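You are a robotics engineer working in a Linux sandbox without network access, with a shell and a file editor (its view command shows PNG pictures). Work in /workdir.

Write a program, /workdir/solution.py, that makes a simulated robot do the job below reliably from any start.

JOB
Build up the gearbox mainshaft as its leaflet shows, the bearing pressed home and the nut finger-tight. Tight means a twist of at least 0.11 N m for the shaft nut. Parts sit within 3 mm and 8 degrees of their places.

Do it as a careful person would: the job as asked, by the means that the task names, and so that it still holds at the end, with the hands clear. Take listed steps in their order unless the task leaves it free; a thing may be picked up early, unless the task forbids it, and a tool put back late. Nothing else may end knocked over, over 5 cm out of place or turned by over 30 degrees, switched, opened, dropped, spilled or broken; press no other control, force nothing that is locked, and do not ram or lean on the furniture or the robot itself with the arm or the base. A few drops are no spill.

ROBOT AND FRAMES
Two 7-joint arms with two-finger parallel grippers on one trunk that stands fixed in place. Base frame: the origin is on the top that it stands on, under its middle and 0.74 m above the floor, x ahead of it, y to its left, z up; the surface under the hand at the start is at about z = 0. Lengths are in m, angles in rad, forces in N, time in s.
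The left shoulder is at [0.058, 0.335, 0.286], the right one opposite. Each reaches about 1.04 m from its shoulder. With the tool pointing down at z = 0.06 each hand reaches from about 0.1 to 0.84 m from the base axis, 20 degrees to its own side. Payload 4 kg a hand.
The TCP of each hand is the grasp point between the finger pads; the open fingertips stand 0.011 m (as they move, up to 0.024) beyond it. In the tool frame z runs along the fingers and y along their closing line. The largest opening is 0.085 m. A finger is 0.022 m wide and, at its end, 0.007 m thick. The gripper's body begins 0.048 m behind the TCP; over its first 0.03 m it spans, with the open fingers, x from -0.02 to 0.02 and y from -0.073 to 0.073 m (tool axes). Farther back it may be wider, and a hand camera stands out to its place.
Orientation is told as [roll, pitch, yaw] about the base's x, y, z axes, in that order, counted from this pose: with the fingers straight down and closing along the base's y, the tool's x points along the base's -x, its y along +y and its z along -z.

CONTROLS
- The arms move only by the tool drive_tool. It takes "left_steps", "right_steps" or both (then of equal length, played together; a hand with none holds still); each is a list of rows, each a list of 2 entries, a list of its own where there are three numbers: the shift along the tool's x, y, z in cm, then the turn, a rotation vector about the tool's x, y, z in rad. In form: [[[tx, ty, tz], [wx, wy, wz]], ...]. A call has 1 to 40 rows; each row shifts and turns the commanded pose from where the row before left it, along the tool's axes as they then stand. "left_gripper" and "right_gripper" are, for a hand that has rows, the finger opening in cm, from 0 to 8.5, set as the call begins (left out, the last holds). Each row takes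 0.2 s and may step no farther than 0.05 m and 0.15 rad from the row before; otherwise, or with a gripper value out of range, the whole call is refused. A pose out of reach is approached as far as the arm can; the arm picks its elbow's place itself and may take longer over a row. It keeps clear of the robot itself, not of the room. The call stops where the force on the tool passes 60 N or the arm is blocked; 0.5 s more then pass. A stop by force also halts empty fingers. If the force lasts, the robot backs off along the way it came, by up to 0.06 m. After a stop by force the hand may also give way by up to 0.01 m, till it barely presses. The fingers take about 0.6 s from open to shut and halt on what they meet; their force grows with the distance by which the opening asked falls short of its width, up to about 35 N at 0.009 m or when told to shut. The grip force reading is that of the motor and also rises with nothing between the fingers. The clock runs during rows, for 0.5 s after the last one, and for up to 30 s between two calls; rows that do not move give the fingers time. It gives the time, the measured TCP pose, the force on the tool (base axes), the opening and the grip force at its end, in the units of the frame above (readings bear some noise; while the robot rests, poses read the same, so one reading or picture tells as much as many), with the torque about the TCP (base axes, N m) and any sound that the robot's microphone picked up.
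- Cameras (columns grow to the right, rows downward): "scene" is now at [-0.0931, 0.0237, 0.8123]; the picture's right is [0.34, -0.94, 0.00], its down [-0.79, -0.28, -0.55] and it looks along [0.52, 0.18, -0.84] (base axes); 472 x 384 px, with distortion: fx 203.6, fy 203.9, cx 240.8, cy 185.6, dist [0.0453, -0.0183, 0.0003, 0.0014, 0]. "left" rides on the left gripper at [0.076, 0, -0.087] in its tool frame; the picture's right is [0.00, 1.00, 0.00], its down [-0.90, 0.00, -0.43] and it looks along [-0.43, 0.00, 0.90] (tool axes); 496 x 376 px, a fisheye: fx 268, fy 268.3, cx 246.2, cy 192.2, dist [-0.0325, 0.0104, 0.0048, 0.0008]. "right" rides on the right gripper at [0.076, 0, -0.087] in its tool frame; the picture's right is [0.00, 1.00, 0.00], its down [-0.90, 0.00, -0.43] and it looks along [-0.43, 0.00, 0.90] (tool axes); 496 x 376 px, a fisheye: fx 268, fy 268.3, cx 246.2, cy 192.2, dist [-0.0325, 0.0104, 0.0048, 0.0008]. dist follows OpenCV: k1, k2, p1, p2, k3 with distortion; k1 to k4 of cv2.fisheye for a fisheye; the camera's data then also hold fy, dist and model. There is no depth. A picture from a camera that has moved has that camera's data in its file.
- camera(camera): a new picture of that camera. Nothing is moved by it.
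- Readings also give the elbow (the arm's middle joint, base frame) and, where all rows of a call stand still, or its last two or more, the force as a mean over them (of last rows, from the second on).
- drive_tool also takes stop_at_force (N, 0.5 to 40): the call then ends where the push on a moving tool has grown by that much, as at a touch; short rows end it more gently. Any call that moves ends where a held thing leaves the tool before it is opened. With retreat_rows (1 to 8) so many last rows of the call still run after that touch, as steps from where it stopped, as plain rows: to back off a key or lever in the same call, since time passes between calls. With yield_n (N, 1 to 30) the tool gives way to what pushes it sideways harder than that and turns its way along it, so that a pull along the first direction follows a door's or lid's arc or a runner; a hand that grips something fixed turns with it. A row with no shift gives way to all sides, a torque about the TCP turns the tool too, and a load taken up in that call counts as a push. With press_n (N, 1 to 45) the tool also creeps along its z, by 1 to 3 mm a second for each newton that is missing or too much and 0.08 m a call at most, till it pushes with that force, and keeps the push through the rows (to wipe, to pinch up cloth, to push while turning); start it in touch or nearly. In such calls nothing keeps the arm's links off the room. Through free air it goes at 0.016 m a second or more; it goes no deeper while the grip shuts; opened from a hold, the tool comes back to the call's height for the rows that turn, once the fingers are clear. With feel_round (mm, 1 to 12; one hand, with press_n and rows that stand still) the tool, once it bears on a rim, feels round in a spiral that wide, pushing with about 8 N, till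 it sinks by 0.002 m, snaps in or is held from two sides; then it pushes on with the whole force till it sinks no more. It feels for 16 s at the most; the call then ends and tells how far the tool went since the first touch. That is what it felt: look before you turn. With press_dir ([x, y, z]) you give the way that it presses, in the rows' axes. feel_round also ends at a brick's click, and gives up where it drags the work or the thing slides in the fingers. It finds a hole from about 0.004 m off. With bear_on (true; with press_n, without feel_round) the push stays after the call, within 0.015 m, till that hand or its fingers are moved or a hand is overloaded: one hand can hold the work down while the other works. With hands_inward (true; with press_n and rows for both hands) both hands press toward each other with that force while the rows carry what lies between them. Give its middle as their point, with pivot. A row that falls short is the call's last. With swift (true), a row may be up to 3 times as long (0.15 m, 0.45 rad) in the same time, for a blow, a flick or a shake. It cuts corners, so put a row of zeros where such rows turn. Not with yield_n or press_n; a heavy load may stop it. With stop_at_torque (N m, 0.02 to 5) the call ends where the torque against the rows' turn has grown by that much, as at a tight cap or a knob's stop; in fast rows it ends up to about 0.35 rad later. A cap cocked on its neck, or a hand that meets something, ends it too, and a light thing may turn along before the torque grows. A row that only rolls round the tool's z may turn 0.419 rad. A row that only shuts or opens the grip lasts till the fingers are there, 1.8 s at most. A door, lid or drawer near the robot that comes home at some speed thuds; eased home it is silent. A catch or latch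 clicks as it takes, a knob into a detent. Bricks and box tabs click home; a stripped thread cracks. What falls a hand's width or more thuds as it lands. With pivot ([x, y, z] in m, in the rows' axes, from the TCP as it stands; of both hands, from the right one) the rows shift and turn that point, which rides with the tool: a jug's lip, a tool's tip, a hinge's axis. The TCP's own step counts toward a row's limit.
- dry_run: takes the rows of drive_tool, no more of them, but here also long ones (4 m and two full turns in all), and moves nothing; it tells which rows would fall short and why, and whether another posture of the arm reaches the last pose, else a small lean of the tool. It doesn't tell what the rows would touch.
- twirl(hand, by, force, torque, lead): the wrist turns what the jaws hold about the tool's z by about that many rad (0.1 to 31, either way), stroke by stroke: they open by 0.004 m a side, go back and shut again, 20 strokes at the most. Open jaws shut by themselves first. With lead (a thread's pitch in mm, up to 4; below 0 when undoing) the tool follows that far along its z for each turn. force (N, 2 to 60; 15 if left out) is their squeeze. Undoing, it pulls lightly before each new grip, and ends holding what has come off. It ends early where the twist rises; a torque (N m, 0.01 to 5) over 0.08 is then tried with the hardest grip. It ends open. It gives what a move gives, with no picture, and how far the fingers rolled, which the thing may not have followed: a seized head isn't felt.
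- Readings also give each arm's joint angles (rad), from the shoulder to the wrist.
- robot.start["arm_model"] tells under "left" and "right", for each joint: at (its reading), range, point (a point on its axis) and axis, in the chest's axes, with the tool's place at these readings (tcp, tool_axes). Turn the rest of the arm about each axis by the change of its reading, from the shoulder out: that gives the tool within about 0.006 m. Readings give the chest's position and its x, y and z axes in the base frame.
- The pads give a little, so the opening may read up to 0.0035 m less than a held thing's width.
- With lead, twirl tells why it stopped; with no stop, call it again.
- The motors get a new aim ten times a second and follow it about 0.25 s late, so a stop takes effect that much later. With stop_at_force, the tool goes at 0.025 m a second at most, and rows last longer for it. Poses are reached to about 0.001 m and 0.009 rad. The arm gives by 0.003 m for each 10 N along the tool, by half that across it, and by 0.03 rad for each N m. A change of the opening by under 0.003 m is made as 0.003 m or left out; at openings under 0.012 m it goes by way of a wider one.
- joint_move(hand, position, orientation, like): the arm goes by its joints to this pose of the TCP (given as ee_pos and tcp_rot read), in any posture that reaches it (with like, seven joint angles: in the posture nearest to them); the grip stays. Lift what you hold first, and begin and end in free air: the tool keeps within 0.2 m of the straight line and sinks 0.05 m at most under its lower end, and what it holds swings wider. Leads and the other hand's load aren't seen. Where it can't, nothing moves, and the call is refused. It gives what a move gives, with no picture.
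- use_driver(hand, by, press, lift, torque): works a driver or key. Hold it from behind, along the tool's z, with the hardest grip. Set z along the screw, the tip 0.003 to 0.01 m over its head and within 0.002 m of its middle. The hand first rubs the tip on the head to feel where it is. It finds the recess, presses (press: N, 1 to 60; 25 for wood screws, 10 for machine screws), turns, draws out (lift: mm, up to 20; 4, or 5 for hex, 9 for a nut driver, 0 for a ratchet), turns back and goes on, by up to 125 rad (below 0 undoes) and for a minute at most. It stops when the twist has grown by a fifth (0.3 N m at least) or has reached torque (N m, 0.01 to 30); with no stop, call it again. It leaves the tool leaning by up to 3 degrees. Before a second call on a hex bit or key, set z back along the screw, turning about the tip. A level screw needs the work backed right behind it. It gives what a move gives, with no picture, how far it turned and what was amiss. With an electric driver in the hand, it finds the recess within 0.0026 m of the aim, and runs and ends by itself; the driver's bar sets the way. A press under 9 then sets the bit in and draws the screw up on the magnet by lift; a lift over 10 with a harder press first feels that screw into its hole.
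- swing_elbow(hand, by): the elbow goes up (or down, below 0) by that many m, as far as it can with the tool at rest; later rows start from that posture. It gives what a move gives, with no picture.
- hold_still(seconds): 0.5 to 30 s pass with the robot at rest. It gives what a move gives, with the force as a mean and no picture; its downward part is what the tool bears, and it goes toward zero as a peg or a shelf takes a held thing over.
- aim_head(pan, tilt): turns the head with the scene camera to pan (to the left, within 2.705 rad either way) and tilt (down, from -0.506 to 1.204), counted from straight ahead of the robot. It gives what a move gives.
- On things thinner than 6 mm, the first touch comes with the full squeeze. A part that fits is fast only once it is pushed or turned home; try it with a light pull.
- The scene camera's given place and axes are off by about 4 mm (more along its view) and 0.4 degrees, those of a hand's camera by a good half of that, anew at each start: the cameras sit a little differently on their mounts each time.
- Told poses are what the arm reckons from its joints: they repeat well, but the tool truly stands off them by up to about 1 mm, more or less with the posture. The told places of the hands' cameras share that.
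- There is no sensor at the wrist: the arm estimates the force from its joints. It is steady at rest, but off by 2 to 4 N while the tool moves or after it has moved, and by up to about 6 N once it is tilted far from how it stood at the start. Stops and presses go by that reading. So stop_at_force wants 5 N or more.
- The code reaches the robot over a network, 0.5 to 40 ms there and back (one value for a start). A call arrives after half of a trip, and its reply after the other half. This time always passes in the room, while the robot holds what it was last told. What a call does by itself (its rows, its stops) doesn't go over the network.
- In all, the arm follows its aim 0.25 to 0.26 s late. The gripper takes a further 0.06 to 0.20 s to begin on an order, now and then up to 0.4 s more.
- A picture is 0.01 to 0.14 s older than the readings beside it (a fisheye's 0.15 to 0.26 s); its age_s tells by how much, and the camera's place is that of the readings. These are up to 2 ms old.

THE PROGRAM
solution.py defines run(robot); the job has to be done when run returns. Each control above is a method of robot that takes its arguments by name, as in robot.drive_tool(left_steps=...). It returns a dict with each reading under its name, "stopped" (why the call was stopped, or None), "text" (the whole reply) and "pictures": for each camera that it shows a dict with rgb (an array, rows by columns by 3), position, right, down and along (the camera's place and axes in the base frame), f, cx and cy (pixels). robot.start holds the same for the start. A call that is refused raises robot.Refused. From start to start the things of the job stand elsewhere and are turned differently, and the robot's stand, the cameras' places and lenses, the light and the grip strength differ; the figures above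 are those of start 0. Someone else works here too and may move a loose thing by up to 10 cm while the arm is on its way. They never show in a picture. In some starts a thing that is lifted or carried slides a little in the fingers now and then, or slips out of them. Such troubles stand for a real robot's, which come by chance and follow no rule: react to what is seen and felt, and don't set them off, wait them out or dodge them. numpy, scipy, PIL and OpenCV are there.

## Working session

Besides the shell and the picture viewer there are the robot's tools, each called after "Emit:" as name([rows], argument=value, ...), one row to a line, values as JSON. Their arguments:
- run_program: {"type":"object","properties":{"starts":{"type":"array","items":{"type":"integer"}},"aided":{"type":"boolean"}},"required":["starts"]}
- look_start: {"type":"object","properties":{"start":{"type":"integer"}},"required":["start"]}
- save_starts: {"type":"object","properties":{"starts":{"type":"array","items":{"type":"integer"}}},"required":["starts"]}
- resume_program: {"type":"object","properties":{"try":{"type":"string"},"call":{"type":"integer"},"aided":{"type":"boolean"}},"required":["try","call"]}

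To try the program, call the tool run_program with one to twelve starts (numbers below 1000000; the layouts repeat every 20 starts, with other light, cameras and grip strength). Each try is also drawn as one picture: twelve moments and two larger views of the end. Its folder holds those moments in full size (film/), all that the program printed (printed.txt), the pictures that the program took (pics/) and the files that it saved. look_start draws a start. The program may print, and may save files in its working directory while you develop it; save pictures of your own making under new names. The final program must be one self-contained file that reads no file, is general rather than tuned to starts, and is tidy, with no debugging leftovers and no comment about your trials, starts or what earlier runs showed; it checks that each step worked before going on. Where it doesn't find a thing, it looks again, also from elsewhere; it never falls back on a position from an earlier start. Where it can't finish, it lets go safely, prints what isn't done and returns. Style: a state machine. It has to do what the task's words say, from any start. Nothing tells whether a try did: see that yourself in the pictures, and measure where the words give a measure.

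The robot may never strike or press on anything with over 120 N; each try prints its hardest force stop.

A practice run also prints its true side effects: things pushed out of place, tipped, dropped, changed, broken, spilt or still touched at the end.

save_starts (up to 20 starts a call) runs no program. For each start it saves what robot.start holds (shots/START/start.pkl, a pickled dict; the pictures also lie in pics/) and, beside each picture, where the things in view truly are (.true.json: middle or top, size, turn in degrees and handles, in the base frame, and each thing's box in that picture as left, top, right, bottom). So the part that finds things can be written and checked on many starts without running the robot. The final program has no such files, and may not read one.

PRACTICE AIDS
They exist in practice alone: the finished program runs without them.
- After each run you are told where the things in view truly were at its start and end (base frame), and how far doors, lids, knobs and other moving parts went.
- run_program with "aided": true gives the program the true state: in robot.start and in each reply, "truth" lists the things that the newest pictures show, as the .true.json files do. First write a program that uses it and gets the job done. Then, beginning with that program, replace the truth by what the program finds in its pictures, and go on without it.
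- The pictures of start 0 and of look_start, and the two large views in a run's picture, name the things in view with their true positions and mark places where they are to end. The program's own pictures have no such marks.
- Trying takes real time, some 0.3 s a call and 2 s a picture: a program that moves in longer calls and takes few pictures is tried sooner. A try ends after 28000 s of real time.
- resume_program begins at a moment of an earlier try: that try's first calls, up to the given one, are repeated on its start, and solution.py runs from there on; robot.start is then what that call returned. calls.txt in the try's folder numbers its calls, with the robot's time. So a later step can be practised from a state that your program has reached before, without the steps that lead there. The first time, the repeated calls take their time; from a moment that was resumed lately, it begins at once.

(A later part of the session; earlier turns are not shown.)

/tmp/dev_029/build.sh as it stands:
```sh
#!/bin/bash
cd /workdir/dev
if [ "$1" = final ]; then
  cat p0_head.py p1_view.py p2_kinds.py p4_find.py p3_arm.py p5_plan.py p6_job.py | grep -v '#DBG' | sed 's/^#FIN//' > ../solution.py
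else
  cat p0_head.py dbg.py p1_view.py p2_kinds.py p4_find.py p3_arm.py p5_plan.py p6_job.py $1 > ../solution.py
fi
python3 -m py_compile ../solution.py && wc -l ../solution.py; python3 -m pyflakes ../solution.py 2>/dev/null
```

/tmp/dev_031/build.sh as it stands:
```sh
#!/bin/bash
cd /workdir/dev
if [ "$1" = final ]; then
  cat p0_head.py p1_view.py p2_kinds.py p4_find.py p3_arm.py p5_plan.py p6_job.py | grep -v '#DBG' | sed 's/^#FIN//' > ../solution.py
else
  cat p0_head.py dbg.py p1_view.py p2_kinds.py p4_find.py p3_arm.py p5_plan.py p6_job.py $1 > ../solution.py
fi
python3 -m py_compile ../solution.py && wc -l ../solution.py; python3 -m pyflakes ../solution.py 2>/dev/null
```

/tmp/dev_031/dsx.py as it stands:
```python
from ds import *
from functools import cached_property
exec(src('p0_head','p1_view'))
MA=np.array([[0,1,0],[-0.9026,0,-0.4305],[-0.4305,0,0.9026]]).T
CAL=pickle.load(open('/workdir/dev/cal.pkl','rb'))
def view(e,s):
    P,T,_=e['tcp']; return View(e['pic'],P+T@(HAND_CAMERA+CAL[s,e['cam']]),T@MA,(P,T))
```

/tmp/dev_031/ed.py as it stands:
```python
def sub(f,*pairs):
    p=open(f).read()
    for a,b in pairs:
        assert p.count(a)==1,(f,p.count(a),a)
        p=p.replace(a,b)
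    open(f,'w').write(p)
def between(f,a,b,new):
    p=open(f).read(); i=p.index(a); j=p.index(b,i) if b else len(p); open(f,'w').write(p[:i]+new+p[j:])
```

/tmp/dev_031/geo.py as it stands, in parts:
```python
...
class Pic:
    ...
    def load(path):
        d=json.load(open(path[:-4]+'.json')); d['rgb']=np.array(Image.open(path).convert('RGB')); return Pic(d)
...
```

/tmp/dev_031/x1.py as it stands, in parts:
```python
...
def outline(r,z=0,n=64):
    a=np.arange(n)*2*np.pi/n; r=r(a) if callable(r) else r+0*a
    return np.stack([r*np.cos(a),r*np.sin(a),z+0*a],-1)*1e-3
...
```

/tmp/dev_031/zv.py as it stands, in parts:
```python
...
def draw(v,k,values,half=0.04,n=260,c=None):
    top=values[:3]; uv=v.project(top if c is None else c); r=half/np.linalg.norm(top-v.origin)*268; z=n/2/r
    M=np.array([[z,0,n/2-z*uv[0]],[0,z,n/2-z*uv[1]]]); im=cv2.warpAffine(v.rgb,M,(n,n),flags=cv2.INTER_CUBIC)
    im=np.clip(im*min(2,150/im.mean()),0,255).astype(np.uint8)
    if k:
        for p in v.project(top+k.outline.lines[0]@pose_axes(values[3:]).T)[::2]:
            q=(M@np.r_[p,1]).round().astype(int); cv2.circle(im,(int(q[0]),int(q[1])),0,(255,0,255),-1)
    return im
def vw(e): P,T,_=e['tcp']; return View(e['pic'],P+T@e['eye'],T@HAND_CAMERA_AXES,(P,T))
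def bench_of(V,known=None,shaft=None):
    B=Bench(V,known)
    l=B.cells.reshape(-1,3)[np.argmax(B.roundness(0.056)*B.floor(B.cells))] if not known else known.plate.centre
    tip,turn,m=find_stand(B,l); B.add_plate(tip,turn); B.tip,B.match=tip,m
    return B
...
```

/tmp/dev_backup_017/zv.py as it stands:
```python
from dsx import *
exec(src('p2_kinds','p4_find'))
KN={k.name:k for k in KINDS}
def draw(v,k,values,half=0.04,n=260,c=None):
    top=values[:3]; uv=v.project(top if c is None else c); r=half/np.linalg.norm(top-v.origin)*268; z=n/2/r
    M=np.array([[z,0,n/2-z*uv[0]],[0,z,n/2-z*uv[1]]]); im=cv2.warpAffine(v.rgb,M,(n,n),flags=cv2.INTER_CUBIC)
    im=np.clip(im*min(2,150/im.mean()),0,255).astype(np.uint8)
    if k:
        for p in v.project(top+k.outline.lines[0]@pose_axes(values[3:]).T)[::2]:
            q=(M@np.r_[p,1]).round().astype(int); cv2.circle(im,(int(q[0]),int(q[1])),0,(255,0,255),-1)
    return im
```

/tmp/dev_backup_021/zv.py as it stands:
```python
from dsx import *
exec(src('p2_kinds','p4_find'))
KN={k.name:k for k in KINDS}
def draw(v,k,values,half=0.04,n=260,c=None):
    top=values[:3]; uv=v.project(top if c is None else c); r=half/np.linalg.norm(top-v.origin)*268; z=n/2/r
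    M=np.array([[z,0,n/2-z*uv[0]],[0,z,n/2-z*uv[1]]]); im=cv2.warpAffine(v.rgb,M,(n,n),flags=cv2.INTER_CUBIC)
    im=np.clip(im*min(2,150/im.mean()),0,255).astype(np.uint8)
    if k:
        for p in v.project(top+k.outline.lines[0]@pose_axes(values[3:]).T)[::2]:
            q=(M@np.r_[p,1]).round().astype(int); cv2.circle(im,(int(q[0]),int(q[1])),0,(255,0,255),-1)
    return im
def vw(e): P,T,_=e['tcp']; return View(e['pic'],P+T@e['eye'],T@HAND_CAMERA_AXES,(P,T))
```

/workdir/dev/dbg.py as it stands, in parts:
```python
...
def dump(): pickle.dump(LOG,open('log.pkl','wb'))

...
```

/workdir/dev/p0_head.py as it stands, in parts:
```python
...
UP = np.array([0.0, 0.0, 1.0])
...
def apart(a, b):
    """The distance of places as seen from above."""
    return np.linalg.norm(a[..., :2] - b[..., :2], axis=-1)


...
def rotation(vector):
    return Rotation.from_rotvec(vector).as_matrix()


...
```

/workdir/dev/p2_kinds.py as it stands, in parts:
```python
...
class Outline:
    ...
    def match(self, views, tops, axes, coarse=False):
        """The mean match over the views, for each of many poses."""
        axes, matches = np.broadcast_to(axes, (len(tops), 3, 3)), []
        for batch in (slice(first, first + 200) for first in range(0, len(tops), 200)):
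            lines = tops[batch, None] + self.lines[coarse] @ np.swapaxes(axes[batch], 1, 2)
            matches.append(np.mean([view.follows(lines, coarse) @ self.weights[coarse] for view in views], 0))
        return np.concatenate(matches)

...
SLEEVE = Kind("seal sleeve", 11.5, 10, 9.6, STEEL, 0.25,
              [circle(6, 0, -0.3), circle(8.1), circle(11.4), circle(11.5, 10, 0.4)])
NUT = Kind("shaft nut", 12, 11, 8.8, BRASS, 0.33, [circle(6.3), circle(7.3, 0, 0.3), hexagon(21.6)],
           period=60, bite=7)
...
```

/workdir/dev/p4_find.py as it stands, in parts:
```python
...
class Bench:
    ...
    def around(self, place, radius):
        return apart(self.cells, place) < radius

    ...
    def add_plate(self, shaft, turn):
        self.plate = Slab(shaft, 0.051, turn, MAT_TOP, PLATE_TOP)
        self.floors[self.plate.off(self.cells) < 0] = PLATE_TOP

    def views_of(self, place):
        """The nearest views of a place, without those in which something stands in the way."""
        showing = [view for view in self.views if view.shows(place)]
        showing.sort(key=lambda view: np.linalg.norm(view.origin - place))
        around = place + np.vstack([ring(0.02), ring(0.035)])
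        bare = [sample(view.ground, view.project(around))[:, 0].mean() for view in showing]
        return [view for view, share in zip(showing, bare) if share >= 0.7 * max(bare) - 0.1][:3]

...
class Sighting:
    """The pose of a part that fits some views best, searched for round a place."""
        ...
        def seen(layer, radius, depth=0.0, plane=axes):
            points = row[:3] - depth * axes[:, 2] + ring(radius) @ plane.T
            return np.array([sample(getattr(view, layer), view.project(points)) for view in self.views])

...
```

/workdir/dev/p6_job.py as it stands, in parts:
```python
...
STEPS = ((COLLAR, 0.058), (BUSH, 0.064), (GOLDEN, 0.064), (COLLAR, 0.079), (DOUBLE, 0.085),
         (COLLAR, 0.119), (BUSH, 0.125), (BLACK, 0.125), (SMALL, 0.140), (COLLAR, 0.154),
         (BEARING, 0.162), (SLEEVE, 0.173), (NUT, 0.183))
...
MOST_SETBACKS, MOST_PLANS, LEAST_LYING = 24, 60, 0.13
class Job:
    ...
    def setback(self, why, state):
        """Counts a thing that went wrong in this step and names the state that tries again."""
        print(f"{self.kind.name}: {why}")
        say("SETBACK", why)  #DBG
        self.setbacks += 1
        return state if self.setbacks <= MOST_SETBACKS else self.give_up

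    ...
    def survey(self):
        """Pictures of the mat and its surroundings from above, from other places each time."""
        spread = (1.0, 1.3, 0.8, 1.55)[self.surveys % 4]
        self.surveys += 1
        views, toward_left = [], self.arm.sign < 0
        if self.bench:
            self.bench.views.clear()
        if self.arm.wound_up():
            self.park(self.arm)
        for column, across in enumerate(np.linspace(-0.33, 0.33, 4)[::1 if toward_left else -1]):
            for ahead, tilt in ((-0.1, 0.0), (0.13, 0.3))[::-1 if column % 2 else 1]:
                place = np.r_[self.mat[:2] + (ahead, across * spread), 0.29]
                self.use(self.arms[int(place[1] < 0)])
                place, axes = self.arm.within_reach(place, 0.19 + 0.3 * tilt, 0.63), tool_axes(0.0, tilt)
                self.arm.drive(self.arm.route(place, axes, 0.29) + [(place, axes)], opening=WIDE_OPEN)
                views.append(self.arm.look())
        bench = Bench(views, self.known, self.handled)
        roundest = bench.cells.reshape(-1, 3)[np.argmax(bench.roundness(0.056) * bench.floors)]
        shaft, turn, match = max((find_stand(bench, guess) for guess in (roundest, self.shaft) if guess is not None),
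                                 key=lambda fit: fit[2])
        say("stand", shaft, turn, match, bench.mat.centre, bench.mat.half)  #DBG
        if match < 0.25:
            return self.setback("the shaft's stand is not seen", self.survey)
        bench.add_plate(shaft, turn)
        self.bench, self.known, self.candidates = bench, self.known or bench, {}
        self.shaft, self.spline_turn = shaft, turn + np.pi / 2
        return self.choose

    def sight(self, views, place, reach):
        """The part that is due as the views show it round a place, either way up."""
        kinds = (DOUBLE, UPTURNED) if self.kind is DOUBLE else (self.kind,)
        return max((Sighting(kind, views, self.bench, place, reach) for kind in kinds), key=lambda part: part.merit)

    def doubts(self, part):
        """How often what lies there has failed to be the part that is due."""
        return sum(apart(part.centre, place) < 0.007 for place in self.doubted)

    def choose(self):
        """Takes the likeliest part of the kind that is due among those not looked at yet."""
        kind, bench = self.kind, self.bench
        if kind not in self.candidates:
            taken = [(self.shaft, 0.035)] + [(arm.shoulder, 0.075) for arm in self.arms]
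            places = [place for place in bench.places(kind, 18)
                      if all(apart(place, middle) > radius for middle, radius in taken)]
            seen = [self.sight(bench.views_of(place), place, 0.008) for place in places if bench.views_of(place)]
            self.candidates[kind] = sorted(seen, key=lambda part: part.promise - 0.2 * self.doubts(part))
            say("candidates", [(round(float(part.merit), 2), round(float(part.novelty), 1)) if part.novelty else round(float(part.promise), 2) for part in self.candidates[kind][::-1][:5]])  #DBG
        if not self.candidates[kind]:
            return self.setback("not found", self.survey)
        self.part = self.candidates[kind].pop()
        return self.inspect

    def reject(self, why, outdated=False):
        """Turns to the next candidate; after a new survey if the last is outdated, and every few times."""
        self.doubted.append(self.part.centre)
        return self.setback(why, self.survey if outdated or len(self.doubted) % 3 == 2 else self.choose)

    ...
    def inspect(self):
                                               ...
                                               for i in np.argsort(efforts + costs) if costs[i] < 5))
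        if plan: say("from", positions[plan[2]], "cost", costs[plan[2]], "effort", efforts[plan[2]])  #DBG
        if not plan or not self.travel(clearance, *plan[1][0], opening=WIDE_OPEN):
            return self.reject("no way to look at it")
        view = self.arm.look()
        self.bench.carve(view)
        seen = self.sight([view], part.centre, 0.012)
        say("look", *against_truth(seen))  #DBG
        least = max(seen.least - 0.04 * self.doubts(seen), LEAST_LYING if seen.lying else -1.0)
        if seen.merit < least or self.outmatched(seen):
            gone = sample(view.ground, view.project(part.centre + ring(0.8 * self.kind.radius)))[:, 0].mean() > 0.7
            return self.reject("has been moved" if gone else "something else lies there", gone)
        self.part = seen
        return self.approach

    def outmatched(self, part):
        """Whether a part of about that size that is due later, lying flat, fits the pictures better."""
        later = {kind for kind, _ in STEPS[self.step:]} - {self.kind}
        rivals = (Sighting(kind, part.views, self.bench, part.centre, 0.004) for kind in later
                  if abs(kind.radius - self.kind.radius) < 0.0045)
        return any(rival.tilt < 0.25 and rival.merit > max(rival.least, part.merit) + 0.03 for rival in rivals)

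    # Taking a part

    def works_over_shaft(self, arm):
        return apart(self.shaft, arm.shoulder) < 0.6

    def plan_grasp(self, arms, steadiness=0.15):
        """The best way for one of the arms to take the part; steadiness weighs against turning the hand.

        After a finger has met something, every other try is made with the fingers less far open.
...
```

```bash
cd /workdir/dev; export OMP_NUM_THREADS=1 OPENBLAS_NUM_THREADS=1; cat > z16.py <<'E'
from zv import *
ims=[]
for d,kind,c in (('036_start230',SLEEVE,[0.14,0.316,0.005]),('036_start221',NUT,[0.533,0.027,0.006])):
    L=log(d); B=bench_of([vw(e) for e in L if e['state']=='survey'][:8]); c=np.array(c)
    for e in L:
        if e['state']=='inspect' and 'sight' in e and e['sight'][0]==kind.name and np.linalg.norm(e['sight'][1][:2]-c[:2])<0.01:
            v=vw(e)
            for k in (SLEEVE,NUT):
                S=Sighting(k,[v],B,c,0.004); print(d,k.name,round(S.merit,2),round(S.tilt,2),[(round(float(m),2),round(float(x),2)) for _,m,x in S.fits][:2])
                ims.append(draw(v,k,S.values,0.03,200))
            ims.append(draw(v,None,S.values,0.03,200))
n=len(ims); ims+=[ims[0]*0]*(-n%6)
cv2.imwrite('/workdir/pics/m.png',np.vstack([np.hstack(ims[i:i+6]) for i in range(0,len(ims),6)])[...,::-1])
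E
python3 z16.py
```

```text
036_start230 seal sleeve 0.45 0.0 [(0.53, 0.09), (0.46, 0.09)]
036_start230 shaft nut 0.52 0.0 [(0.53, 0.01), (0.51, 0.01)]
036_start230 seal sleeve 0.4 0.0 [(0.49, 0.09), (0.43, 0.1)]
036_start230 shaft nut 0.55 0.0 [(0.55, 0.0), (0.53, 0.02)]
036_start230 seal sleeve 0.38 0.0 [(0.48, 0.1), (0.39, 0.08)]
036_start230 shaft nut 0.54 0.0 [(0.55, 0.01), (0.52, 0.02)]
036_start221 seal sleeve 0.16 0.46 [(0.28, 0.17), (0.27, 0.11)]
036_start221 shaft nut 0.29 0.0 [(0.38, 0.09), (0.38, 0.11)]
036_start221 seal sleeve 0.16 0.43 [(0.3, 0.17), (0.28, 0.12)]
036_start221 shaft nut 0.36 0.0 [(0.45, 0.09), (0.37, 0.1)]
```

View /workdir/pics/m.png

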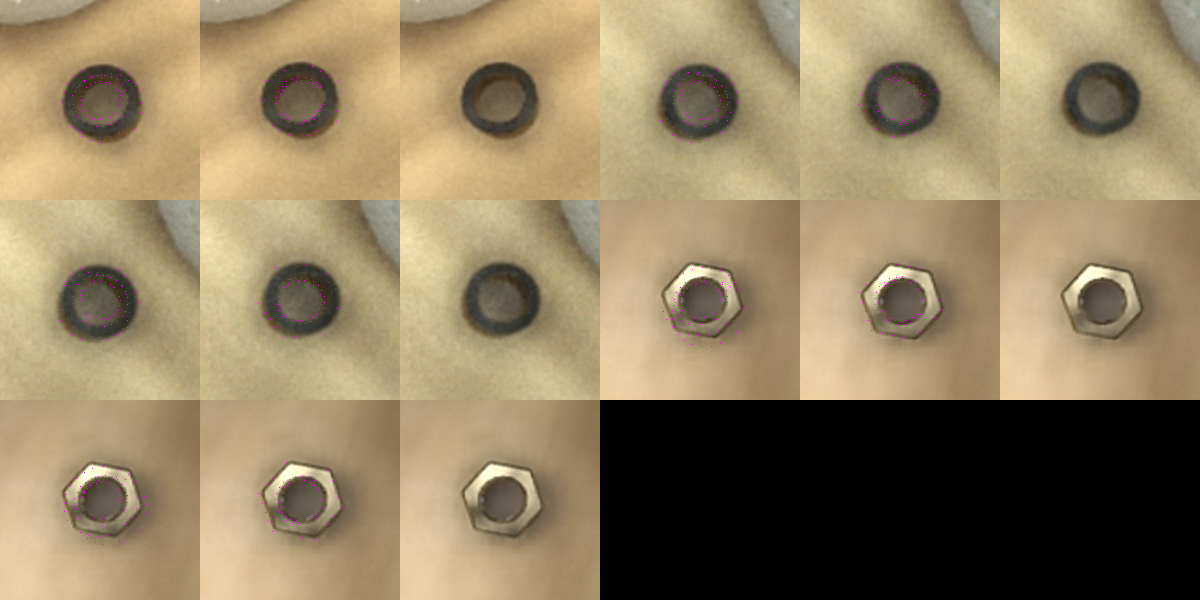

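```bash
cd /workdir/dev; export OMP_NUM_THREADS=1 OPENBLAS_NUM_THREADS=1; cat > z17.py <<'E'
from zv import *
import glob
R=[]
for f in sorted(glob.glob('/workdir/runs/02[3-8]_*/log.pkl')+glob.glob('/workdir/runs/03[0-6]_*/log.pkl')):
    d=f.split('/')[3]; L=pickle.load(open(f,'rb')); B=None; done=set()
    for e in L:
        if e['state']=='inspect' and 'sight' in e and e['sight'][0] in (SLEEVE.name,NUT.name) and e['truth']:
            c=e['sight'][1][:3]; t=min(e['truth'],key=lambda t:np.linalg.norm(np.array(t['centre'][:2])-c[:2]))
            near=np.linalg.norm(np.array(t['centre'][:2])-c[:2])<0.008
            if near and 40<t['tilt']<140: continue
            key=tuple((c[:2]*200).round())
            if key in done: continue
            done.add(key)
            dec=lambda e:dict(e,pic=dict(e['pic'],rgb=cv2.imdecode(e['pic']['rgb'],1)))
            if B is None: B=bench_of([vw(dec(x)) for x in L if x['state']=='survey'][:8]); B.views=[]
            v=vw(dec(e)); N=Sighting(NUT,[v],B,c,0.005); S=Sighting(SLEEVE,[v],B,c,0.005)
            m=[NUT.outline.match([v],N.top[None],N.axes@rotation(UP*a))[0] for a in (0,np.pi/6)]
            R.append((t['name'] if near else 'other',round(N.merit,2),round(N.tilt,1),round(float(m[0]-m[1]),2),round(S.merit,2),round(S.tilt,1),d))
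pickle.dump(R,open('/tmp/R2.pkl','wb'))
E
time timeout 570 python3 z17.py; python3 - <<'E'
import pickle,numpy as np
R=pickle.load(open('/tmp/R2.pkl','rb'))
for n in sorted({r[0] for r in R}):
    A=np.array([r[1:6] for r in R if r[0]==n],float); q=lambda x:np.percentile(x,[0,10,50,90,100]).round(2)
    print(n,len(A),'nut',q(A[:,0]),'hexness',q(A[:,2]),'sleeve',q(A[:,3]),'nut-sleeve',q(A[:,0]-A[:,3]))
E
```

```text
ball bearing 2 nut [-0.05 -0.04  0.02  0.08  0.1 ] hexness [0.04 0.04 0.06 0.07 0.07] sleeve [0.3  0.31 0.34 0.38 0.39] nut-sleeve [-0.35 -0.34 -0.32 -0.3  -0.29]
bronze bush 3 nut [-0.06 -0.03  0.11  0.14  0.15] hexness [0.02 0.02 0.02 0.04 0.05] sleeve [-0.05 -0.04 -0.01  0.02  0.03] nut-sleeve [-0.01  0.01  0.08  0.14  0.16]
cam carrier 2 nut [0.08 0.09 0.12 0.15 0.16] hexness [0.01 0.02 0.08 0.13 0.14] sleeve [0.07 0.07 0.08 0.09 0.09] nut-sleeve [-0.01  0.    0.04  0.08  0.09]
carrier nut 1 nut [0.03 0.03 0.03 0.03 0.03] hexness [0.03 0.03 0.03 0.03 0.03] sleeve [-0.24 -0.24 -0.24 -0.24 -0.24] nut-sleeve [0.27 0.27 0.27 0.27 0.27]
double sliding gear 3 nut [-0.07 -0.07 -0.06 -0.05 -0.05] hexness [0.06 0.06 0.07 0.1  0.11] sleeve [-0.24 -0.23 -0.17 -0.16 -0.16] nut-sleeve [0.11 0.11 0.11 0.16 0.17]
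dowel pin 1 nut [-0.04 -0.04 -0.04 -0.04 -0.04] hexness [-0. -0. -0. -0. -0.] sleeve [-0.02 -0.02 -0.02 -0.02 -0.02] nut-sleeve [-0.02 -0.02 -0.02 -0.02 -0.02]
other 78 nut [-0.68 -0.4  -0.    0.21  0.3 ] hexness [-0.07  0.    0.04  0.1   0.12] sleeve [-0.71 -0.56 -0.05  0.11  0.16] nut-sleeve [-0.17 -0.01  0.09  0.18  0.29]
seal sleeve 51 nut [0.01 0.09 0.31 0.38 0.56] hexness [0.01 0.01 0.08 0.12 0.15] sleeve [0.38 0.45 0.59 0.67 0.7 ] nut-sleeve [-0.67 -0.54 -0.29 -0.16  0.11]
shaft nut 90 nut [0.29 0.43 0.51 0.56 0.66] hexness [0.07 0.12 0.16 0.19 0.23] sleeve [-0.1   0.02  0.2   0.3   0.38] nut-sleeve [0.11 0.18 0.29 0.48 0.53]
small splined gear 1 nut [0.06 0.06 0.06 0.06 0.06] hexness [0.04 0.04 0.04 0.04 0.04] sleeve [0. 0. 0. 0. 0.] nut-sleeve [0.06 0.06 0.06 0.06 0.06]
thrust collar 9 nut [-0.1  -0.08 -0.05  0.06  0.08] hexness [-0.04 -0.03  0.02  0.06  0.12] sleeve [-0.09 -0.05  0.05  0.08  0.14] nut-sleeve [-0.15 -0.13 -0.05  0.03  0.03]
real	5m57.437s
user	5m55.722s
sys	0m7.554s
```

```bash
cd /workdir/dev; python3 - <<'E'
from ed import *
sub('p6_job.py',
('''        bench.add_plate(shaft, turn)
''','''        bench.add_plate(shaft, turn)
        for arm in self.arms:
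            bench.novelty[bench.around(arm.shoulder, 0.11)] = 0.0
'''),
('''        """How often what lies there has failed to be the part that is due."""
        return sum(apart(part.centre, place) < 0.007 for place in self.doubted)
''','''        """A weight for each time that what lies there has failed to be the part that is due."""
        return [weight for place, weight in self.doubted if apart(part.centre, place) < 0.007]
'''),
('''among those not looked at yet."""''','''among those not ruled out yet."""'''),
('''            seen = [self.sight(bench.views_of(place), place, 0.008) for place in places if bench.views_of(place)]
            self.candidates[kind] = sorted(seen, key=lambda part: part.promise - 0.2 * self.doubts(part))
''','''            self.candidates[kind] = [self.sight(bench.views_of(place), place, 0.008)
                                     for place in places if bench.views_of(place)]
            self.candidates[kind].sort(key=lambda part: part.promise - sum(self.doubts(part)))  #DBG
'''),
('''        self.part = self.candidates[kind].pop()
''','''        self.candidates[kind].sort(key=lambda part: part.promise - sum(self.doubts(part)))
        self.part = self.candidates[kind].pop()
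'''),
('''    def reject(self, why, outdated=False):
        """Turns to the next candidate; after a new survey if the last is outdated, and every few times."""
        self.doubted.append(self.part.centre)
''','''    def reject(self, why, weight=0.2, outdated=False):
        """Turns to the next candidate; after a new survey if the last is outdated, and every few times."""
        self.doubted.append((self.part.centre, weight))
        if weight < 0.2:
            self.candidates.get(self.kind, []).append(self.part)
'''),
('''        self.doubted.append(self.part.centre)
        return self.setback(why, self.inspect)''','''        self.doubted.append((self.part.centre, 0.2))
        return self.setback(why, self.inspect)'''),
('''        least = max(seen.least - 0.04 * self.doubts(seen), LEAST_LYING if seen.lying else -1.0)
        if seen.merit < least or self.outmatched(seen):
''','''        shortfall = self.shortfall(seen)
        if shortfall > 0:
'''),
('''            return self.reject("has been moved" if gone else "something else lies there", gone)
''','''            why = "has been moved" if gone else "something else lies there"
            return self.reject(why, np.clip(2.5 * shortfall, 0.05, 0.35), gone)
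'''),
)
between('p6_job.py','    def outmatched(','    # Taking a part','''    def shortfall(self, part):
        """How much merit a close look lacks: outright, or against a part of about that size that is due later.

        Less is asked of a candidate that comes up again because there is no better one.
        """
        looks = len(self.doubts(part))
        least = max(part.least - 0.04 * looks, LEAST_LYING if part.lying else -1.0)
        for kind in {kind for kind, _ in STEPS[self.step:]} - {self.kind}:
            if abs(kind.radius - self.kind.radius) < 0.0045:
                rival = Sighting(kind, part.views, self.bench, part.centre, 0.004)
                if rival.tilt < 0.25 and rival.merit > rival.least + 0.03:
                    least = max(least, rival.merit - 0.03 - 0.08 * looks)
        return least - part.merit

''')
E
./build.sh; grep -n "doubts(" p6_job.py | cut -c1-140
```

```text
1492 ../solution.py
144:    def doubts(self, part):
157:            self.candidates[kind].sort(key=lambda part: part.promise - sum(self.doubts(part)))  #DBG
161:        self.candidates[kind].sort(key=lambda part: part.promise - sum(self.doubts(part)))
174:        if self.doubts(self.part):
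218:        looks = len(self.doubts(part))
```

```bash
cd /workdir/dev; python3 - <<'E'
from ed import *
sub('p6_job.py',
('''            why = "has been moved" if gone else "something else lies there"
            return self.reject(why, np.clip(2.5 * shortfall, 0.05, 0.35), gone)
''','''            weight = np.clip(2.5 * shortfall + 0.07 * len(self.doubts(part)), 0.05, 0.35)
            return self.reject("has been moved" if gone else "something else lies there", weight, gone)
'''))
E
./build.sh; cd /workdir/runs; grep -v SLID 036_start235/debug.txt | awk '/double sliding gear\] choose/{p=1} /LET GO/{if(p)exit} p' | grep -E "candidates|look|SETB|none|thud|set down" | cut -c1-120 | head -40; grep -h "seat " 036_*/debug.txt | awk '{print $2, $6}' | sort -n | head -12 | tr '\n' ';'; grep -c "jog 0" 036_*/debug.txt
```

```text
1492 ../solution.py
     candidates [0.08, 0.04, 0.03, -0.04, -0.04]
     look merit 0.17 [0.422 0.42  0.029] tilt 0 err [276.4 -34.2   7.1] true tilt 26
     SETBACK something else lies there
     none playable 60
     SETBACK out of reach
     candidates [0.05, 0.02, -0.03, -0.04, -0.05]
     look merit 0.28 [0.146 0.454 0.022] tilt 24 err [-0.2  0.2 -0.3] true tilt 26
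     set down [0.308 0.236 0.012]
     ! [0.21  0.467 0.249] stopped in row 7 (left hand): the held thing left the tool; the commanded pose is now the mea
     SETBACK slipped out of the fingers
     candidates [(0.17, 1.0), (-0.02, 1.0), (-0.0, 0.3), (-0.09, 0.5), (-0.1, 0.5)]
     look merit 0.51 [0.149 0.581 0.023] tilt 33 err [0.8 0.1 0.6] true tilt 147
     set down [0.324 0.237 0.012]
     look merit 0.35 [0.324 0.236 0.034] tilt 104 err [-0.3 -0.3 -0.9] true tilt 104
     set down [0.308 0.205 0.012]
     ! [0.289 0.171 0.25 ] stopped in row 8 (left hand): the held thing left the tool; the commanded pose is now the mea
     SETBACK slipped out of the fingers
     candidates [(0.02, 0.5), (-0.01, 0.4), (-0.03, 0.5), (0.15, 1.0), (-0.18, 0.5)]
     none playable 0
     SETBACK out of reach
     none playable 0
     SETBACK out of reach
     none playable 0
     SETBACK out of reach
     candidates [(-0.01, 0.8), (-0.06, 0.6), (0.17, 1.0), (-0.09, 0.5), 0.09]
     look merit -0.06 [ 0.259 -0.06   0.023] tilt 103 err [112.3  99.1   6.1] true tilt 0
     SETBACK something else lies there
     look merit -0.04 [0.252 0.029 0.017] tilt 0 err [104.7 188.2   0. ] true tilt 0
     SETBACK something else lies there
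     look merit 0.29 [ 0.147 -0.16   0.018] tilt 0 err [-0.1 -0.6  0.8] true tilt 0
     set down [0.292 0.204 0.012]
     look merit 0.5 [0.292 0.205 0.03 ] tilt 0 err [0.3 0.8 0.6] true tilt 0
0.1 'OK',;0.11 'OK',;0.11 'OK',;0.12 'OK',;0.12 'OK',;0.19 'OK',;0.24 'OK',;0.24 'OK',;0.25 'OK',;0.25 'OK',;0.26 'OK',;0.26 'OK',;036_start221/debug.txt:15
036_start223/debug.txt:12
036_start226/debug.txt:23
036_start228/debug.txt:19
036_start230/debug.txt:11
036_start235/debug.txt:13
```

Emit:
run_program(starts=[230,241,242,243,244,245,246], aided=true)

```text
start 230: the program ran to its end; ended at 1253 s after 740 calls; force stops 0; side effects: none; picture: runs/037_start230/film.png
truly, at the start (base frame, m): thrust collar middle [0.46, 0.485, 0.022], turned -90.0 degrees; bronze bush middle [0.297, 0.341, 0.02], turned -78.0 degrees; large golden gear middle [0.346, 0.404, 0.019], turned -6.0 degrees; thrust collar middle [0.418, 0.423, 0.015], turned -89.0 degrees; double sliding gear middle [0.518, 0.446, 0.02], turned -96.0 degrees; thrust collar middle [0.375, 0.055, 0.015], turned -64.0 degrees; bronze bush middle [0.432, 0.349, 0.02], turned -37.0 degrees; black gear middle [0.521, -0.055, 0.007], turned 5.0 degrees; small splined gear middle [0.527, 0.106, 0.007], turned 10.0 degrees; thrust collar middle [0.46, 0.015, 0.022], turned -90.0 degrees; seal sleeve middle [0.14, 0.316, 0.005], turned 4.0 degrees; ball bearing middle [0.527, 0.284, 0.006], turned -104.0 degrees; shaft nut middle [0.349, 0.113, 0.018], turned -55.0 degrees; burnt armature middle [0.44, -0.104, 0.06], turned -90.0 degrees; gearbox mainshaft middle [0.365, 0.25, 0.104], turned -90.0 degrees; end cover middle [0.295, -0.11, 0.014], turned -90.0 degrees
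truly, at the end (base frame, m): thrust collar middle [0.365, 0.25, 0.157], turned -60.0 degrees; large golden gear middle [0.365, 0.25, 0.071], turned -148.0 degrees; thrust collar middle [0.365, 0.25, 0.082], turned -166.0 degrees; double sliding gear middle [0.365, 0.25, 0.102], turned 149.0 degrees; black gear middle [0.366, 0.249, 0.132], turned 43.0 degrees; small splined gear middle [0.365, 0.251, 0.147], turned 90.0 degrees; seal sleeve middle [0.14, 0.316, 0.005], turned 4.0 degrees; ball bearing middle [0.365, 0.25, 0.167], turned 106.0 degrees; shaft nut middle [0.349, 0.113, 0.018], turned -55.0 degrees; starter case middle [0.355, -0.335, 0.071], turned -90.0 degrees; new armature middle [0.44, -0.176, 0.06], turned -90.0 degrees; starter motor leaflet middle [0.659, -0.335, 0.133], turned -90.0 degrees; burnt armature middle [0.44, -0.104, 0.06], turned -90.0 degrees; cam carrier middle [0.355, 0.69, 0.009], turned -90.0 degrees; brush plate middle [0.295, -0.205, 0.006], turned -90.0 degrees; armature stand middle [0.44, -0.14, 0.015], turned -90.0 degrees
large golden gear: slipped out of the fingers
double sliding gear: something else lies there
thrust collar: something else lies there
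seal sleeve: something else lies there
seal sleeve: something else lies there
seal sleeve: something else lies there
seal sleeve: something else lies there
seal sleeve: has been moved
seal sleeve: something else lies there
seal sleeve: something else lies there
seal sleeve: something else lies there
seal sleeve: a finger met something
seal sleeve: something else lies there
seal sleeve: something else lies there
seal sleeve: something else lies there
seal sleeve: something else lies there
seal sleeve: something else lies there
seal sleeve: something else lies there
seal sleeve: something else lies there
seal sleeve: something else lies there
seal sleeve: something else lies there
seal sleeve: something else lies there
seal sleeve: something else lies there
seal sleeve: something else lies there
seal sleeve: something else lies there
seal sleeve: something else lies there
seal sleeve: has been moved
seal sleeve: something else lies there
Not done: seal sleeve, shaft nut

start 241: the program ran to its end; ended at 1810 s after 961 calls; force stops 1, the hardest at 60 N; side effects: none; picture: runs/037_start241/film.png
truly, at the start (base frame, m): thrust collar middle [0.36, 0.485, 0.022], turned -90.0 degrees; bronze bush middle [0.149, 0.363, 0.02], turned 39.0 degrees; large golden gear middle [0.25, 0.41, 0.019], turned -118.0 degrees; thrust collar middle [0.36, 0.423, 0.022], turned -90.0 degrees; double sliding gear middle [0.094, 0.43, 0.02], turned -2.0 degrees; thrust collar middle [0.308, 0.122, 0.015], turned -119.0 degrees; bronze bush middle [0.126, 0.183, 0.02], turned 77.0 degrees; black gear middle [0.159, 0.073, 0.019], turned 131.0 degrees; small splined gear middle [0.279, 0.057, 0.019], turned 155.0 degrees; thrust collar middle [0.36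, 0.015, 0.022], turned -90.0 degrees; seal sleeve middle [0.336, 0.34, 0.017], turned 161.0 degrees; ball bearing middle [0.145, 0.292, 0.018], turned -167.0 degrees; shaft nut middle [0.533, 0.027, 0.006], turned -117.0 degrees; spark plug middle [0.387, 0.592, 0.048], turned -90.0 degrees; dowel pin middle [0.387, 0.63, 0.021], turned -90.0 degrees; burnt armature middle [0.34, -0.104, 0.06], turned -90.0 degrees
truly, at the end (base frame, m): thrust collar middle [0.265, 0.251, 0.082], turned -42.0 degrees; large golden gear middle [0.266, 0.251, 0.071], turned 173.0 degrees; double sliding gear middle [0.265, 0.251, 0.102], turned -27.0 degrees; black gear middle [0.266, 0.251, 0.132], turned -163.0 degrees; small splined gear middle [0.265, 0.251, 0.147], turned 150.0 degrees; thrust collar middle [0.265, 0.251, 0.157], turned -15.0 degrees; seal sleeve middle [0.264, 0.251, 0.178], turned -168.0 degrees; ball bearing middle [0.265, 0.251, 0.167], turned 113.0 degrees; shaft nut middle [0.265, 0.251, 0.188], turned -121.0 degrees; starter motor leaflet middle [0.559, -0.335, 0.133], turned -90.0 degrees; new armature middle [0.34, -0.176, 0.06], turned -90.0 degrees; starter case middle [0.255, -0.335, 0.071], turned -90.0 degrees; blue inlet camshaft middle [0.352, 1.035, 0.034], turned -90.0 degrees; cam carrier middle [0.255, 0.69, 0.009], turned -90.0 degrees; cylinder head leaflet middle [0.559, 0.83, 0.133], turned -90.0 degrees; burnt armature middle [0.34, -0.104, 0.06], turned -90.0 degrees
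thrust collar: slipped out of the fingers
double sliding gear: something else lies there
double sliding gear: slipped out of the fingers
double sliding gear: no way to look at it
double sliding gear: out of reach
double sliding gear: something else lies there
double sliding gear: out of reach
double sliding gear: something else lies there
double sliding gear: something else lies there
double sliding gear: something else lies there
double sliding gear: something else lies there
double sliding gear: something else lies there
double sliding gear: out of reach
double sliding gear: has been moved
double sliding gear: something else lies there
double sliding gear: something else lies there
double sliding gear: has been moved
double sliding gear: something else lies there
double sliding gear: slipped out of the fingers
ball bearing: slipped out of the fingers
The mainshaft is built up.

start 242: the program ran to its end; ended at 868 s after 477 calls; force stops 0; side effects: none; picture: runs/037_start242/film.png
truly, at the start (base frame, m): thrust collar middle [0.385, 0.229, 0.015], turned -98.0 degrees; bronze bush middle [0.511, -0.203, 0.008], turned -94.0 degrees; large golden gear middle [0.354, 0.137, 0.019], turned -69.0 degrees; thrust collar middle [0.46, 0.173, 0.022], turned -90.0 degrees; double sliding gear middle [0.287, -0.192, 0.029], turned 77.0 degrees; thrust collar middle [0.361, -0.222, 0.015], turned -69.0 degrees; bronze bush middle [0.47, -0.07, 0.02], turned 97.0 degrees; black gear middle [0.384, -0.125, 0.019], turned -128.0 degrees; small splined gear middle [0.52, 0.115, 0.007], turned -9.0 degrees; thrust collar middle [0.46, -0.235, 0.022], turned -90.0 degrees; seal sleeve middle [0.268, 0.149, 0.017], turned -53.0 degrees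; ball bearing middle [0.11, 0.052, 0.006], turned 126.0 degrees; shaft nut middle [0.484, 0.046, 0.018], turned -50.0 degrees; burnt armature middle [0.44, -0.354, 0.06], turned -90.0 degrees; spark plug middle [0.487, 0.342, 0.048], turned -90.0 degrees; dowel pin middle [0.487, 0.38, 0.021], turned -90.0 degrees
truly, at the end (base frame, m): large golden gear middle [0.365, 0.0, 0.071], turned -68.0 degrees; double sliding gear middle [0.365, 0.0, 0.102], turned -29.0 degrees; black gear middle [0.366, 0.0, 0.132], turned -133.0 degrees; small splined gear middle [0.365, 0.0, 0.147], turned 150.0 degrees; thrust collar middle [0.365, 0.0, 0.157], turned -90.0 degrees; ball bearing middle [0.365, 0.0, 0.167], turned 66.0 degrees; shaft nut middle [0.365, 0.0, 0.188], turned 166.0 degrees; starter case middle [0.355, -0.585, 0.071], turned -90.0 degrees; new armature middle [0.44, -0.426, 0.06], turned -90.0 degrees; brush plate middle [0.295, -0.455, 0.006], turned -90.0 degrees; cam carrier middle [0.355, 0.44, 0.009], turned -90.0 degrees; blue inlet camshaft middle [0.452, 0.785, 0.034], turned -90.0 degrees; burnt armature middle [0.44, -0.354, 0.06], turned -90.0 degrees; end cover middle [0.295, -0.36, 0.014], turned -90.0 degrees; cam carrier middle [0.355, 0.388, 0.009], turned -90.0 degrees; carrier nut middle [0.24, 0.38, 0.006], turned -90.0 degrees
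The mainshaft is built up.

start 243: the program ran to its end; ended at 863 s after 482 calls; force stops 0; side effects: none; picture: runs/037_start243/film.png
truly, at the start (base frame, m): thrust collar middle [0.358, 0.244, 0.015], turned -104.0 degrees; bronze bush middle [0.29, -0.085, 0.02], turned 155.0 degrees; large golden gear middle [0.194, 0.139, 0.019], turned -152.0 degrees; thrust collar middle [0.41, 0.223, 0.022], turned -90.0 degrees; double sliding gear middle [0.278, 0.34, 0.02], turned 5.0 degrees; thrust collar middle [0.358, -0.163, 0.015], turned -93.0 degrees; bronze bush middle [0.373, -0.054, 0.02], turned -53.0 degrees; black gear middle [0.143, -0.046, 0.014], turned -88.0 degrees; small splined gear middle [0.293, 0.185, 0.019], turned 47.0 degrees; thrust collar middle [0.41, -0.185, 0.022], turned -90.0 degrees; seal sleeve middle [0.297, -0.163, 0.017], turned -133.0 degrees; ball bearing middle [0.217, 0.261, 0.018], turned -148.0 degrees; shaft nut middle [0.313, -0.294, 0.006], turned 170.0 degrees; burnt armature middle [0.39, -0.304, 0.06], turned -90.0 degrees; mainshaft leaflet middle [0.571, -0.002, 0.133], turned -90.0 degrees; spark plug middle [0.437, 0.392, 0.048], turned -90.0 degrees
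truly, at the end (base frame, m): large golden gear middle [0.314, 0.051, 0.071], turned 129.0 degrees; double sliding gear middle [0.315, 0.05, 0.102], turned 150.0 degrees; black gear middle [0.315, 0.049, 0.132], turned 90.0 degrees; small splined gear middle [0.315, 0.05, 0.147], turned -90.0 degrees; thrust collar middle [0.315, 0.049, 0.157], turned -45.0 degrees; seal sleeve middle [0.315, 0.05, 0.178], turned -118.0 degrees; ball bearing middle [0.315, 0.05, 0.167], turned -178.0 degrees; shaft nut middle [0.315, 0.05, 0.188], turned -60.0 degrees; starter case middle [0.305, -0.535, 0.071], turned -90.0 degrees; new armature middle [0.39, -0.376, 0.06], turned -90.0 degrees; cam carrier middle [0.305, 0.49, 0.009], turned -90.0 degrees; blue inlet camshaft middle [0.402, 0.835, 0.034], turned -90.0 degrees; brush plate middle [0.245, -0.405, 0.006], turned -90.0 degrees; burnt armature middle [0.39, -0.304, 0.06], turned -90.0 degrees; starter motor leaflet middle [0.609, -0.535, 0.133], turned -90.0 degrees; cam carrier middle [0.305, 0.438, 0.009], turned -90.0 degrees
large golden gear: something else lies there
The mainshaft is built up.

start 244: the program ran to its end; ended at 1559 s after 944 calls; force stops 0; side effects: none; picture: runs/037_start244/film.png
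truly, at the start (base frame, m): thrust collar middle [0.264, 0.404, 0.015], turned -126.0 degrees; bronze bush middle [0.418, 0.401, 0.008], turned 45.0 degrees; large golden gear middle [0.187, 0.505, 0.019], turned 165.0 degrees; thrust collar middle [0.263, 0.469, 0.015], turned -80.0 degrees; double sliding gear middle [0.381, 0.329, 0.029], turned -134.0 degrees; thrust collar middle [0.36, 0.127, 0.022], turned -90.0 degrees; bronze bush middle [0.2, 0.412, 0.02], turned 32.0 degrees; black gear middle [0.283, 0.156, 0.019], turned -10.0 degrees; small splined gear middle [0.175, 0.102, 0.019], turned 3.0 degrees; thrust collar middle [0.36, 0.065, 0.022], turned -90.0 degrees; seal sleeve middle [0.345, 0.216, 0.017], turned 52.0 degrees; ball bearing middle [0.107, 0.417, 0.014], turned 163.0 degrees; shaft nut middle [0.191, 0.199, 0.018], turned -162.0 degrees; burnt armature middle [0.34, -0.054, 0.06], turned -90.0 degrees; spark plug middle [0.387, 0.642, 0.048], turned -90.0 degrees; dowel pin middle [0.387, 0.68, 0.021], turned -90.0 degrees
truly, at the end (base frame, m): thrust collar middle [0.266, 0.299, 0.082], turned -137.0 degrees; large golden gear middle [0.266, 0.299, 0.071], turned 166.0 degrees; double sliding gear middle [0.267, 0.3, 0.102], turned -34.0 degrees; black gear middle [0.268, 0.3, 0.132], turned -92.0 degrees; small splined gear middle [0.266, 0.3, 0.147], turned -93.0 degrees; thrust collar middle [0.267, 0.299, 0.157], turned -150.0 degrees; seal sleeve middle [0.266, 0.3, 0.178], turned 111.0 degrees; ball bearing middle [0.267, 0.299, 0.167], turned 67.0 degrees; shaft nut middle [0.267, 0.299, 0.188], turned 59.0 degrees; starter motor leaflet middle [0.559, -0.285, 0.133], turned -90.0 degrees; new armature middle [0.34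, -0.126, 0.06], turned -90.0 degrees; starter case middle [0.255, -0.285, 0.071], turned -90.0 degrees; cam carrier middle [0.255, 0.74, 0.009], turned -90.0 degrees; burnt armature middle [0.34, -0.054, 0.06], turned -90.0 degrees; cam carrier middle [0.255, 0.688, 0.009], turned -90.0 degrees; cylinder head leaflet middle [0.558, 0.88, 0.133], turned -90.0 degrees
bronze bush: slipped out of the fingers
bronze bush: slipped out of the fingers
small splined gear: does not go on
small splined gear: slipped out of the fingers
ball bearing: slipped out of the fingers
ball bearing: slipped out of the fingers
The mainshaft is built up.

start 245: the program ran to its end; ended at 981 s after 565 calls; force stops 0; side effects: none; picture: runs/037_start245/film.png
truly, at the start (base frame, m): thrust collar middle [0.262, 0.487, 0.015], turned -112.0 degrees; bronze bush middle [0.343, 0.193, 0.02], turned 116.0 degrees; large golden gear middle [0.139, 0.516, 0.019], turned -94.0 degrees; thrust collar middle [0.36, 0.473, 0.022], turned -90.0 degrees; double sliding gear middle [0.31, 0.594, 0.022], turned 3.0 degrees; thrust collar middle [0.36, 0.127, 0.022], turned -90.0 degrees; bronze bush middle [0.156, 0.051, 0.02], turned -14.0 degrees; black gear middle [0.232, 0.123, 0.019], turned 71.0 degrees; small splined gear middle [0.223, 0.411, 0.019], turned 77.0 degrees; thrust collar middle [0.315, 0.067, 0.015], turned -84.0 degrees; seal sleeve middle [0.493, 0.009, 0.005], turned -159.0 degrees; ball bearing middle [0.373, 0.379, 0.018], turned -130.0 degrees; shaft nut middle [0.153, 0.372, 0.018], turned -27.0 degrees; mainshaft leaflet middle [0.549, 0.28, 0.133], turned -87.0 degrees; burnt armature middle [0.34, -0.054, 0.06], turned -90.0 degrees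; spark plug middle [0.387, 0.642, 0.048], turned -90.0 degrees
truly, at the end (base frame, m): large golden gear middle [0.266, 0.3, 0.071], turned -163.0 degrees; double sliding gear middle [0.265, 0.3, 0.102], turned 150.0 degrees; thrust collar middle [0.265, 0.3, 0.082], turned -43.0 degrees; black gear middle [0.265, 0.301, 0.132], turned -44.0 degrees; small splined gear middle [0.265, 0.3, 0.147], turned 150.0 degrees; thrust collar middle [0.265, 0.3, 0.157], turned -100.0 degrees; seal sleeve middle [0.265, 0.3, 0.178], turned -84.0 degrees; ball bearing middle [0.265, 0.3, 0.167], turned -107.0 degrees; shaft nut middle [0.265, 0.3, 0.188], turned -148.0 degrees; starter motor leaflet middle [0.559, -0.285, 0.133], turned -90.0 degrees; new armature middle [0.34, -0.126, 0.06], turned -90.0 degrees; starter case middle [0.255, -0.285, 0.071], turned -90.0 degrees; cam carrier middle [0.255, 0.74, 0.009], turned -90.0 degrees; burnt armature middle [0.34, -0.054, 0.06], turned -90.0 degrees; cam carrier middle [0.255, 0.688, 0.009], turned -90.0 degrees; cylinder head leaflet middle [0.559, 0.88, 0.133], turned -90.0 degrees
black gear: slipped out of the fingers
seal sleeve: something else lies there
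The mainshaft is built up.

start 246: the program ran to its end; ended at 955 s after 546 calls; force stops 0; side effects: none; picture: runs/037_start246/film.png
truly, at the start (base frame, m): thrust collar middle [0.35, 0.409, 0.015], turned -83.0 degrees; bronze bush middle [0.332, 0.508, 0.008], turned 6.0 degrees; large golden gear middle [0.328, 0.338, 0.019], turned 159.0 degrees; thrust collar middle [0.41, 0.373, 0.022], turned -90.0 degrees; double sliding gear middle [0.387, 0.085, 0.029], turned -91.0 degrees; thrust collar middle [0.356, 0.004, 0.015], turned -54.0 degrees; bronze bush middle [0.469, 0.06, 0.008], turned -156.0 degrees; black gear middle [0.149, 0.153, 0.015], turned 153.0 degrees; small splined gear middle [0.151, 0.022, 0.014], turned 30.0 degrees; thrust collar middle [0.41, -0.035, 0.022], turned -90.0 degrees; seal sleeve middle [0.475, 0.347, 0.005], turned -50.0 degrees; ball bearing middle [0.189, 0.289, 0.018], turned -149.0 degrees; shaft nut middle [0.252, 0.022, 0.018], turned -83.0 degrees; burnt armature middle [0.39, -0.154, 0.06], turned -90.0 degrees; new armature middle [0.39, -0.226, 0.06], turned -90.0 degrees; spark plug middle [0.437, 0.542, 0.048], turned -90.0 degrees
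truly, at the end (base frame, m): large golden gear middle [0.314, 0.201, 0.071], turned 159.0 degrees; double sliding gear middle [0.315, 0.2, 0.102], turned -32.0 degrees; thrust collar middle [0.314, 0.2, 0.082], turned -77.0 degrees; black gear middle [0.314, 0.201, 0.132], turned -121.0 degrees; small splined gear middle [0.314, 0.201, 0.147], turned 149.0 degrees; thrust collar middle [0.314, 0.201, 0.157], turned -136.0 degrees; seal sleeve middle [0.315, 0.2, 0.178], turned 70.0 degrees; ball bearing middle [0.315, 0.201, 0.167], turned -135.0 degrees; shaft nut middle [0.315, 0.201, 0.188], turned -61.0 degrees; starter case middle [0.305, -0.385, 0.071], turned -90.0 degrees; starter motor leaflet middle [0.609, -0.385, 0.133], turned -90.0 degrees; new armature middle [0.39, -0.226, 0.06], turned -90.0 degrees; cam carrier middle [0.305, 0.64, 0.009], turned -90.0 degrees; burnt armature middle [0.39, -0.154, 0.06], turned -90.0 degrees; cam carrier middle [0.305, 0.588, 0.009], turned -90.0 degrees; dowel pin middle [0.437, 0.618, 0.021], turned -90.0 degrees
seal sleeve: the grip is not as wide as the part
seal sleeve: has been moved
The mainshaft is built up.
```

```bash
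cd /workdir; ls; ls runs | tail -20; wc -l solution.py dev/p*.py; ls runs/037_start230
```

```text
__pycache__
dev
lsall.py
pics
runs
shots
solution.py
start0
034_start220
035_start221
035_start223
035_start226
035_start228
035_start230
035_start235
036_start221
036_start223
036_start226
036_start228
036_start230
036_start235
037_start230
037_start241
037_start242
037_start243
037_start244
037_start245
037_start246
  1492 solution.py
    69 dev/p0_head.py
   111 dev/p1_view.py
   163 dev/p2_kinds.py
   130 dev/p3_arm.py
   277 dev/p4_find.py
   125 dev/p5_plan.py
   571 dev/p6_job.py
     8 dev/prof.py
  2946 total
calls.txt
debug.txt
dry.txt
film
film.png
log.pkl
pics
printed.txt
solution.py
```

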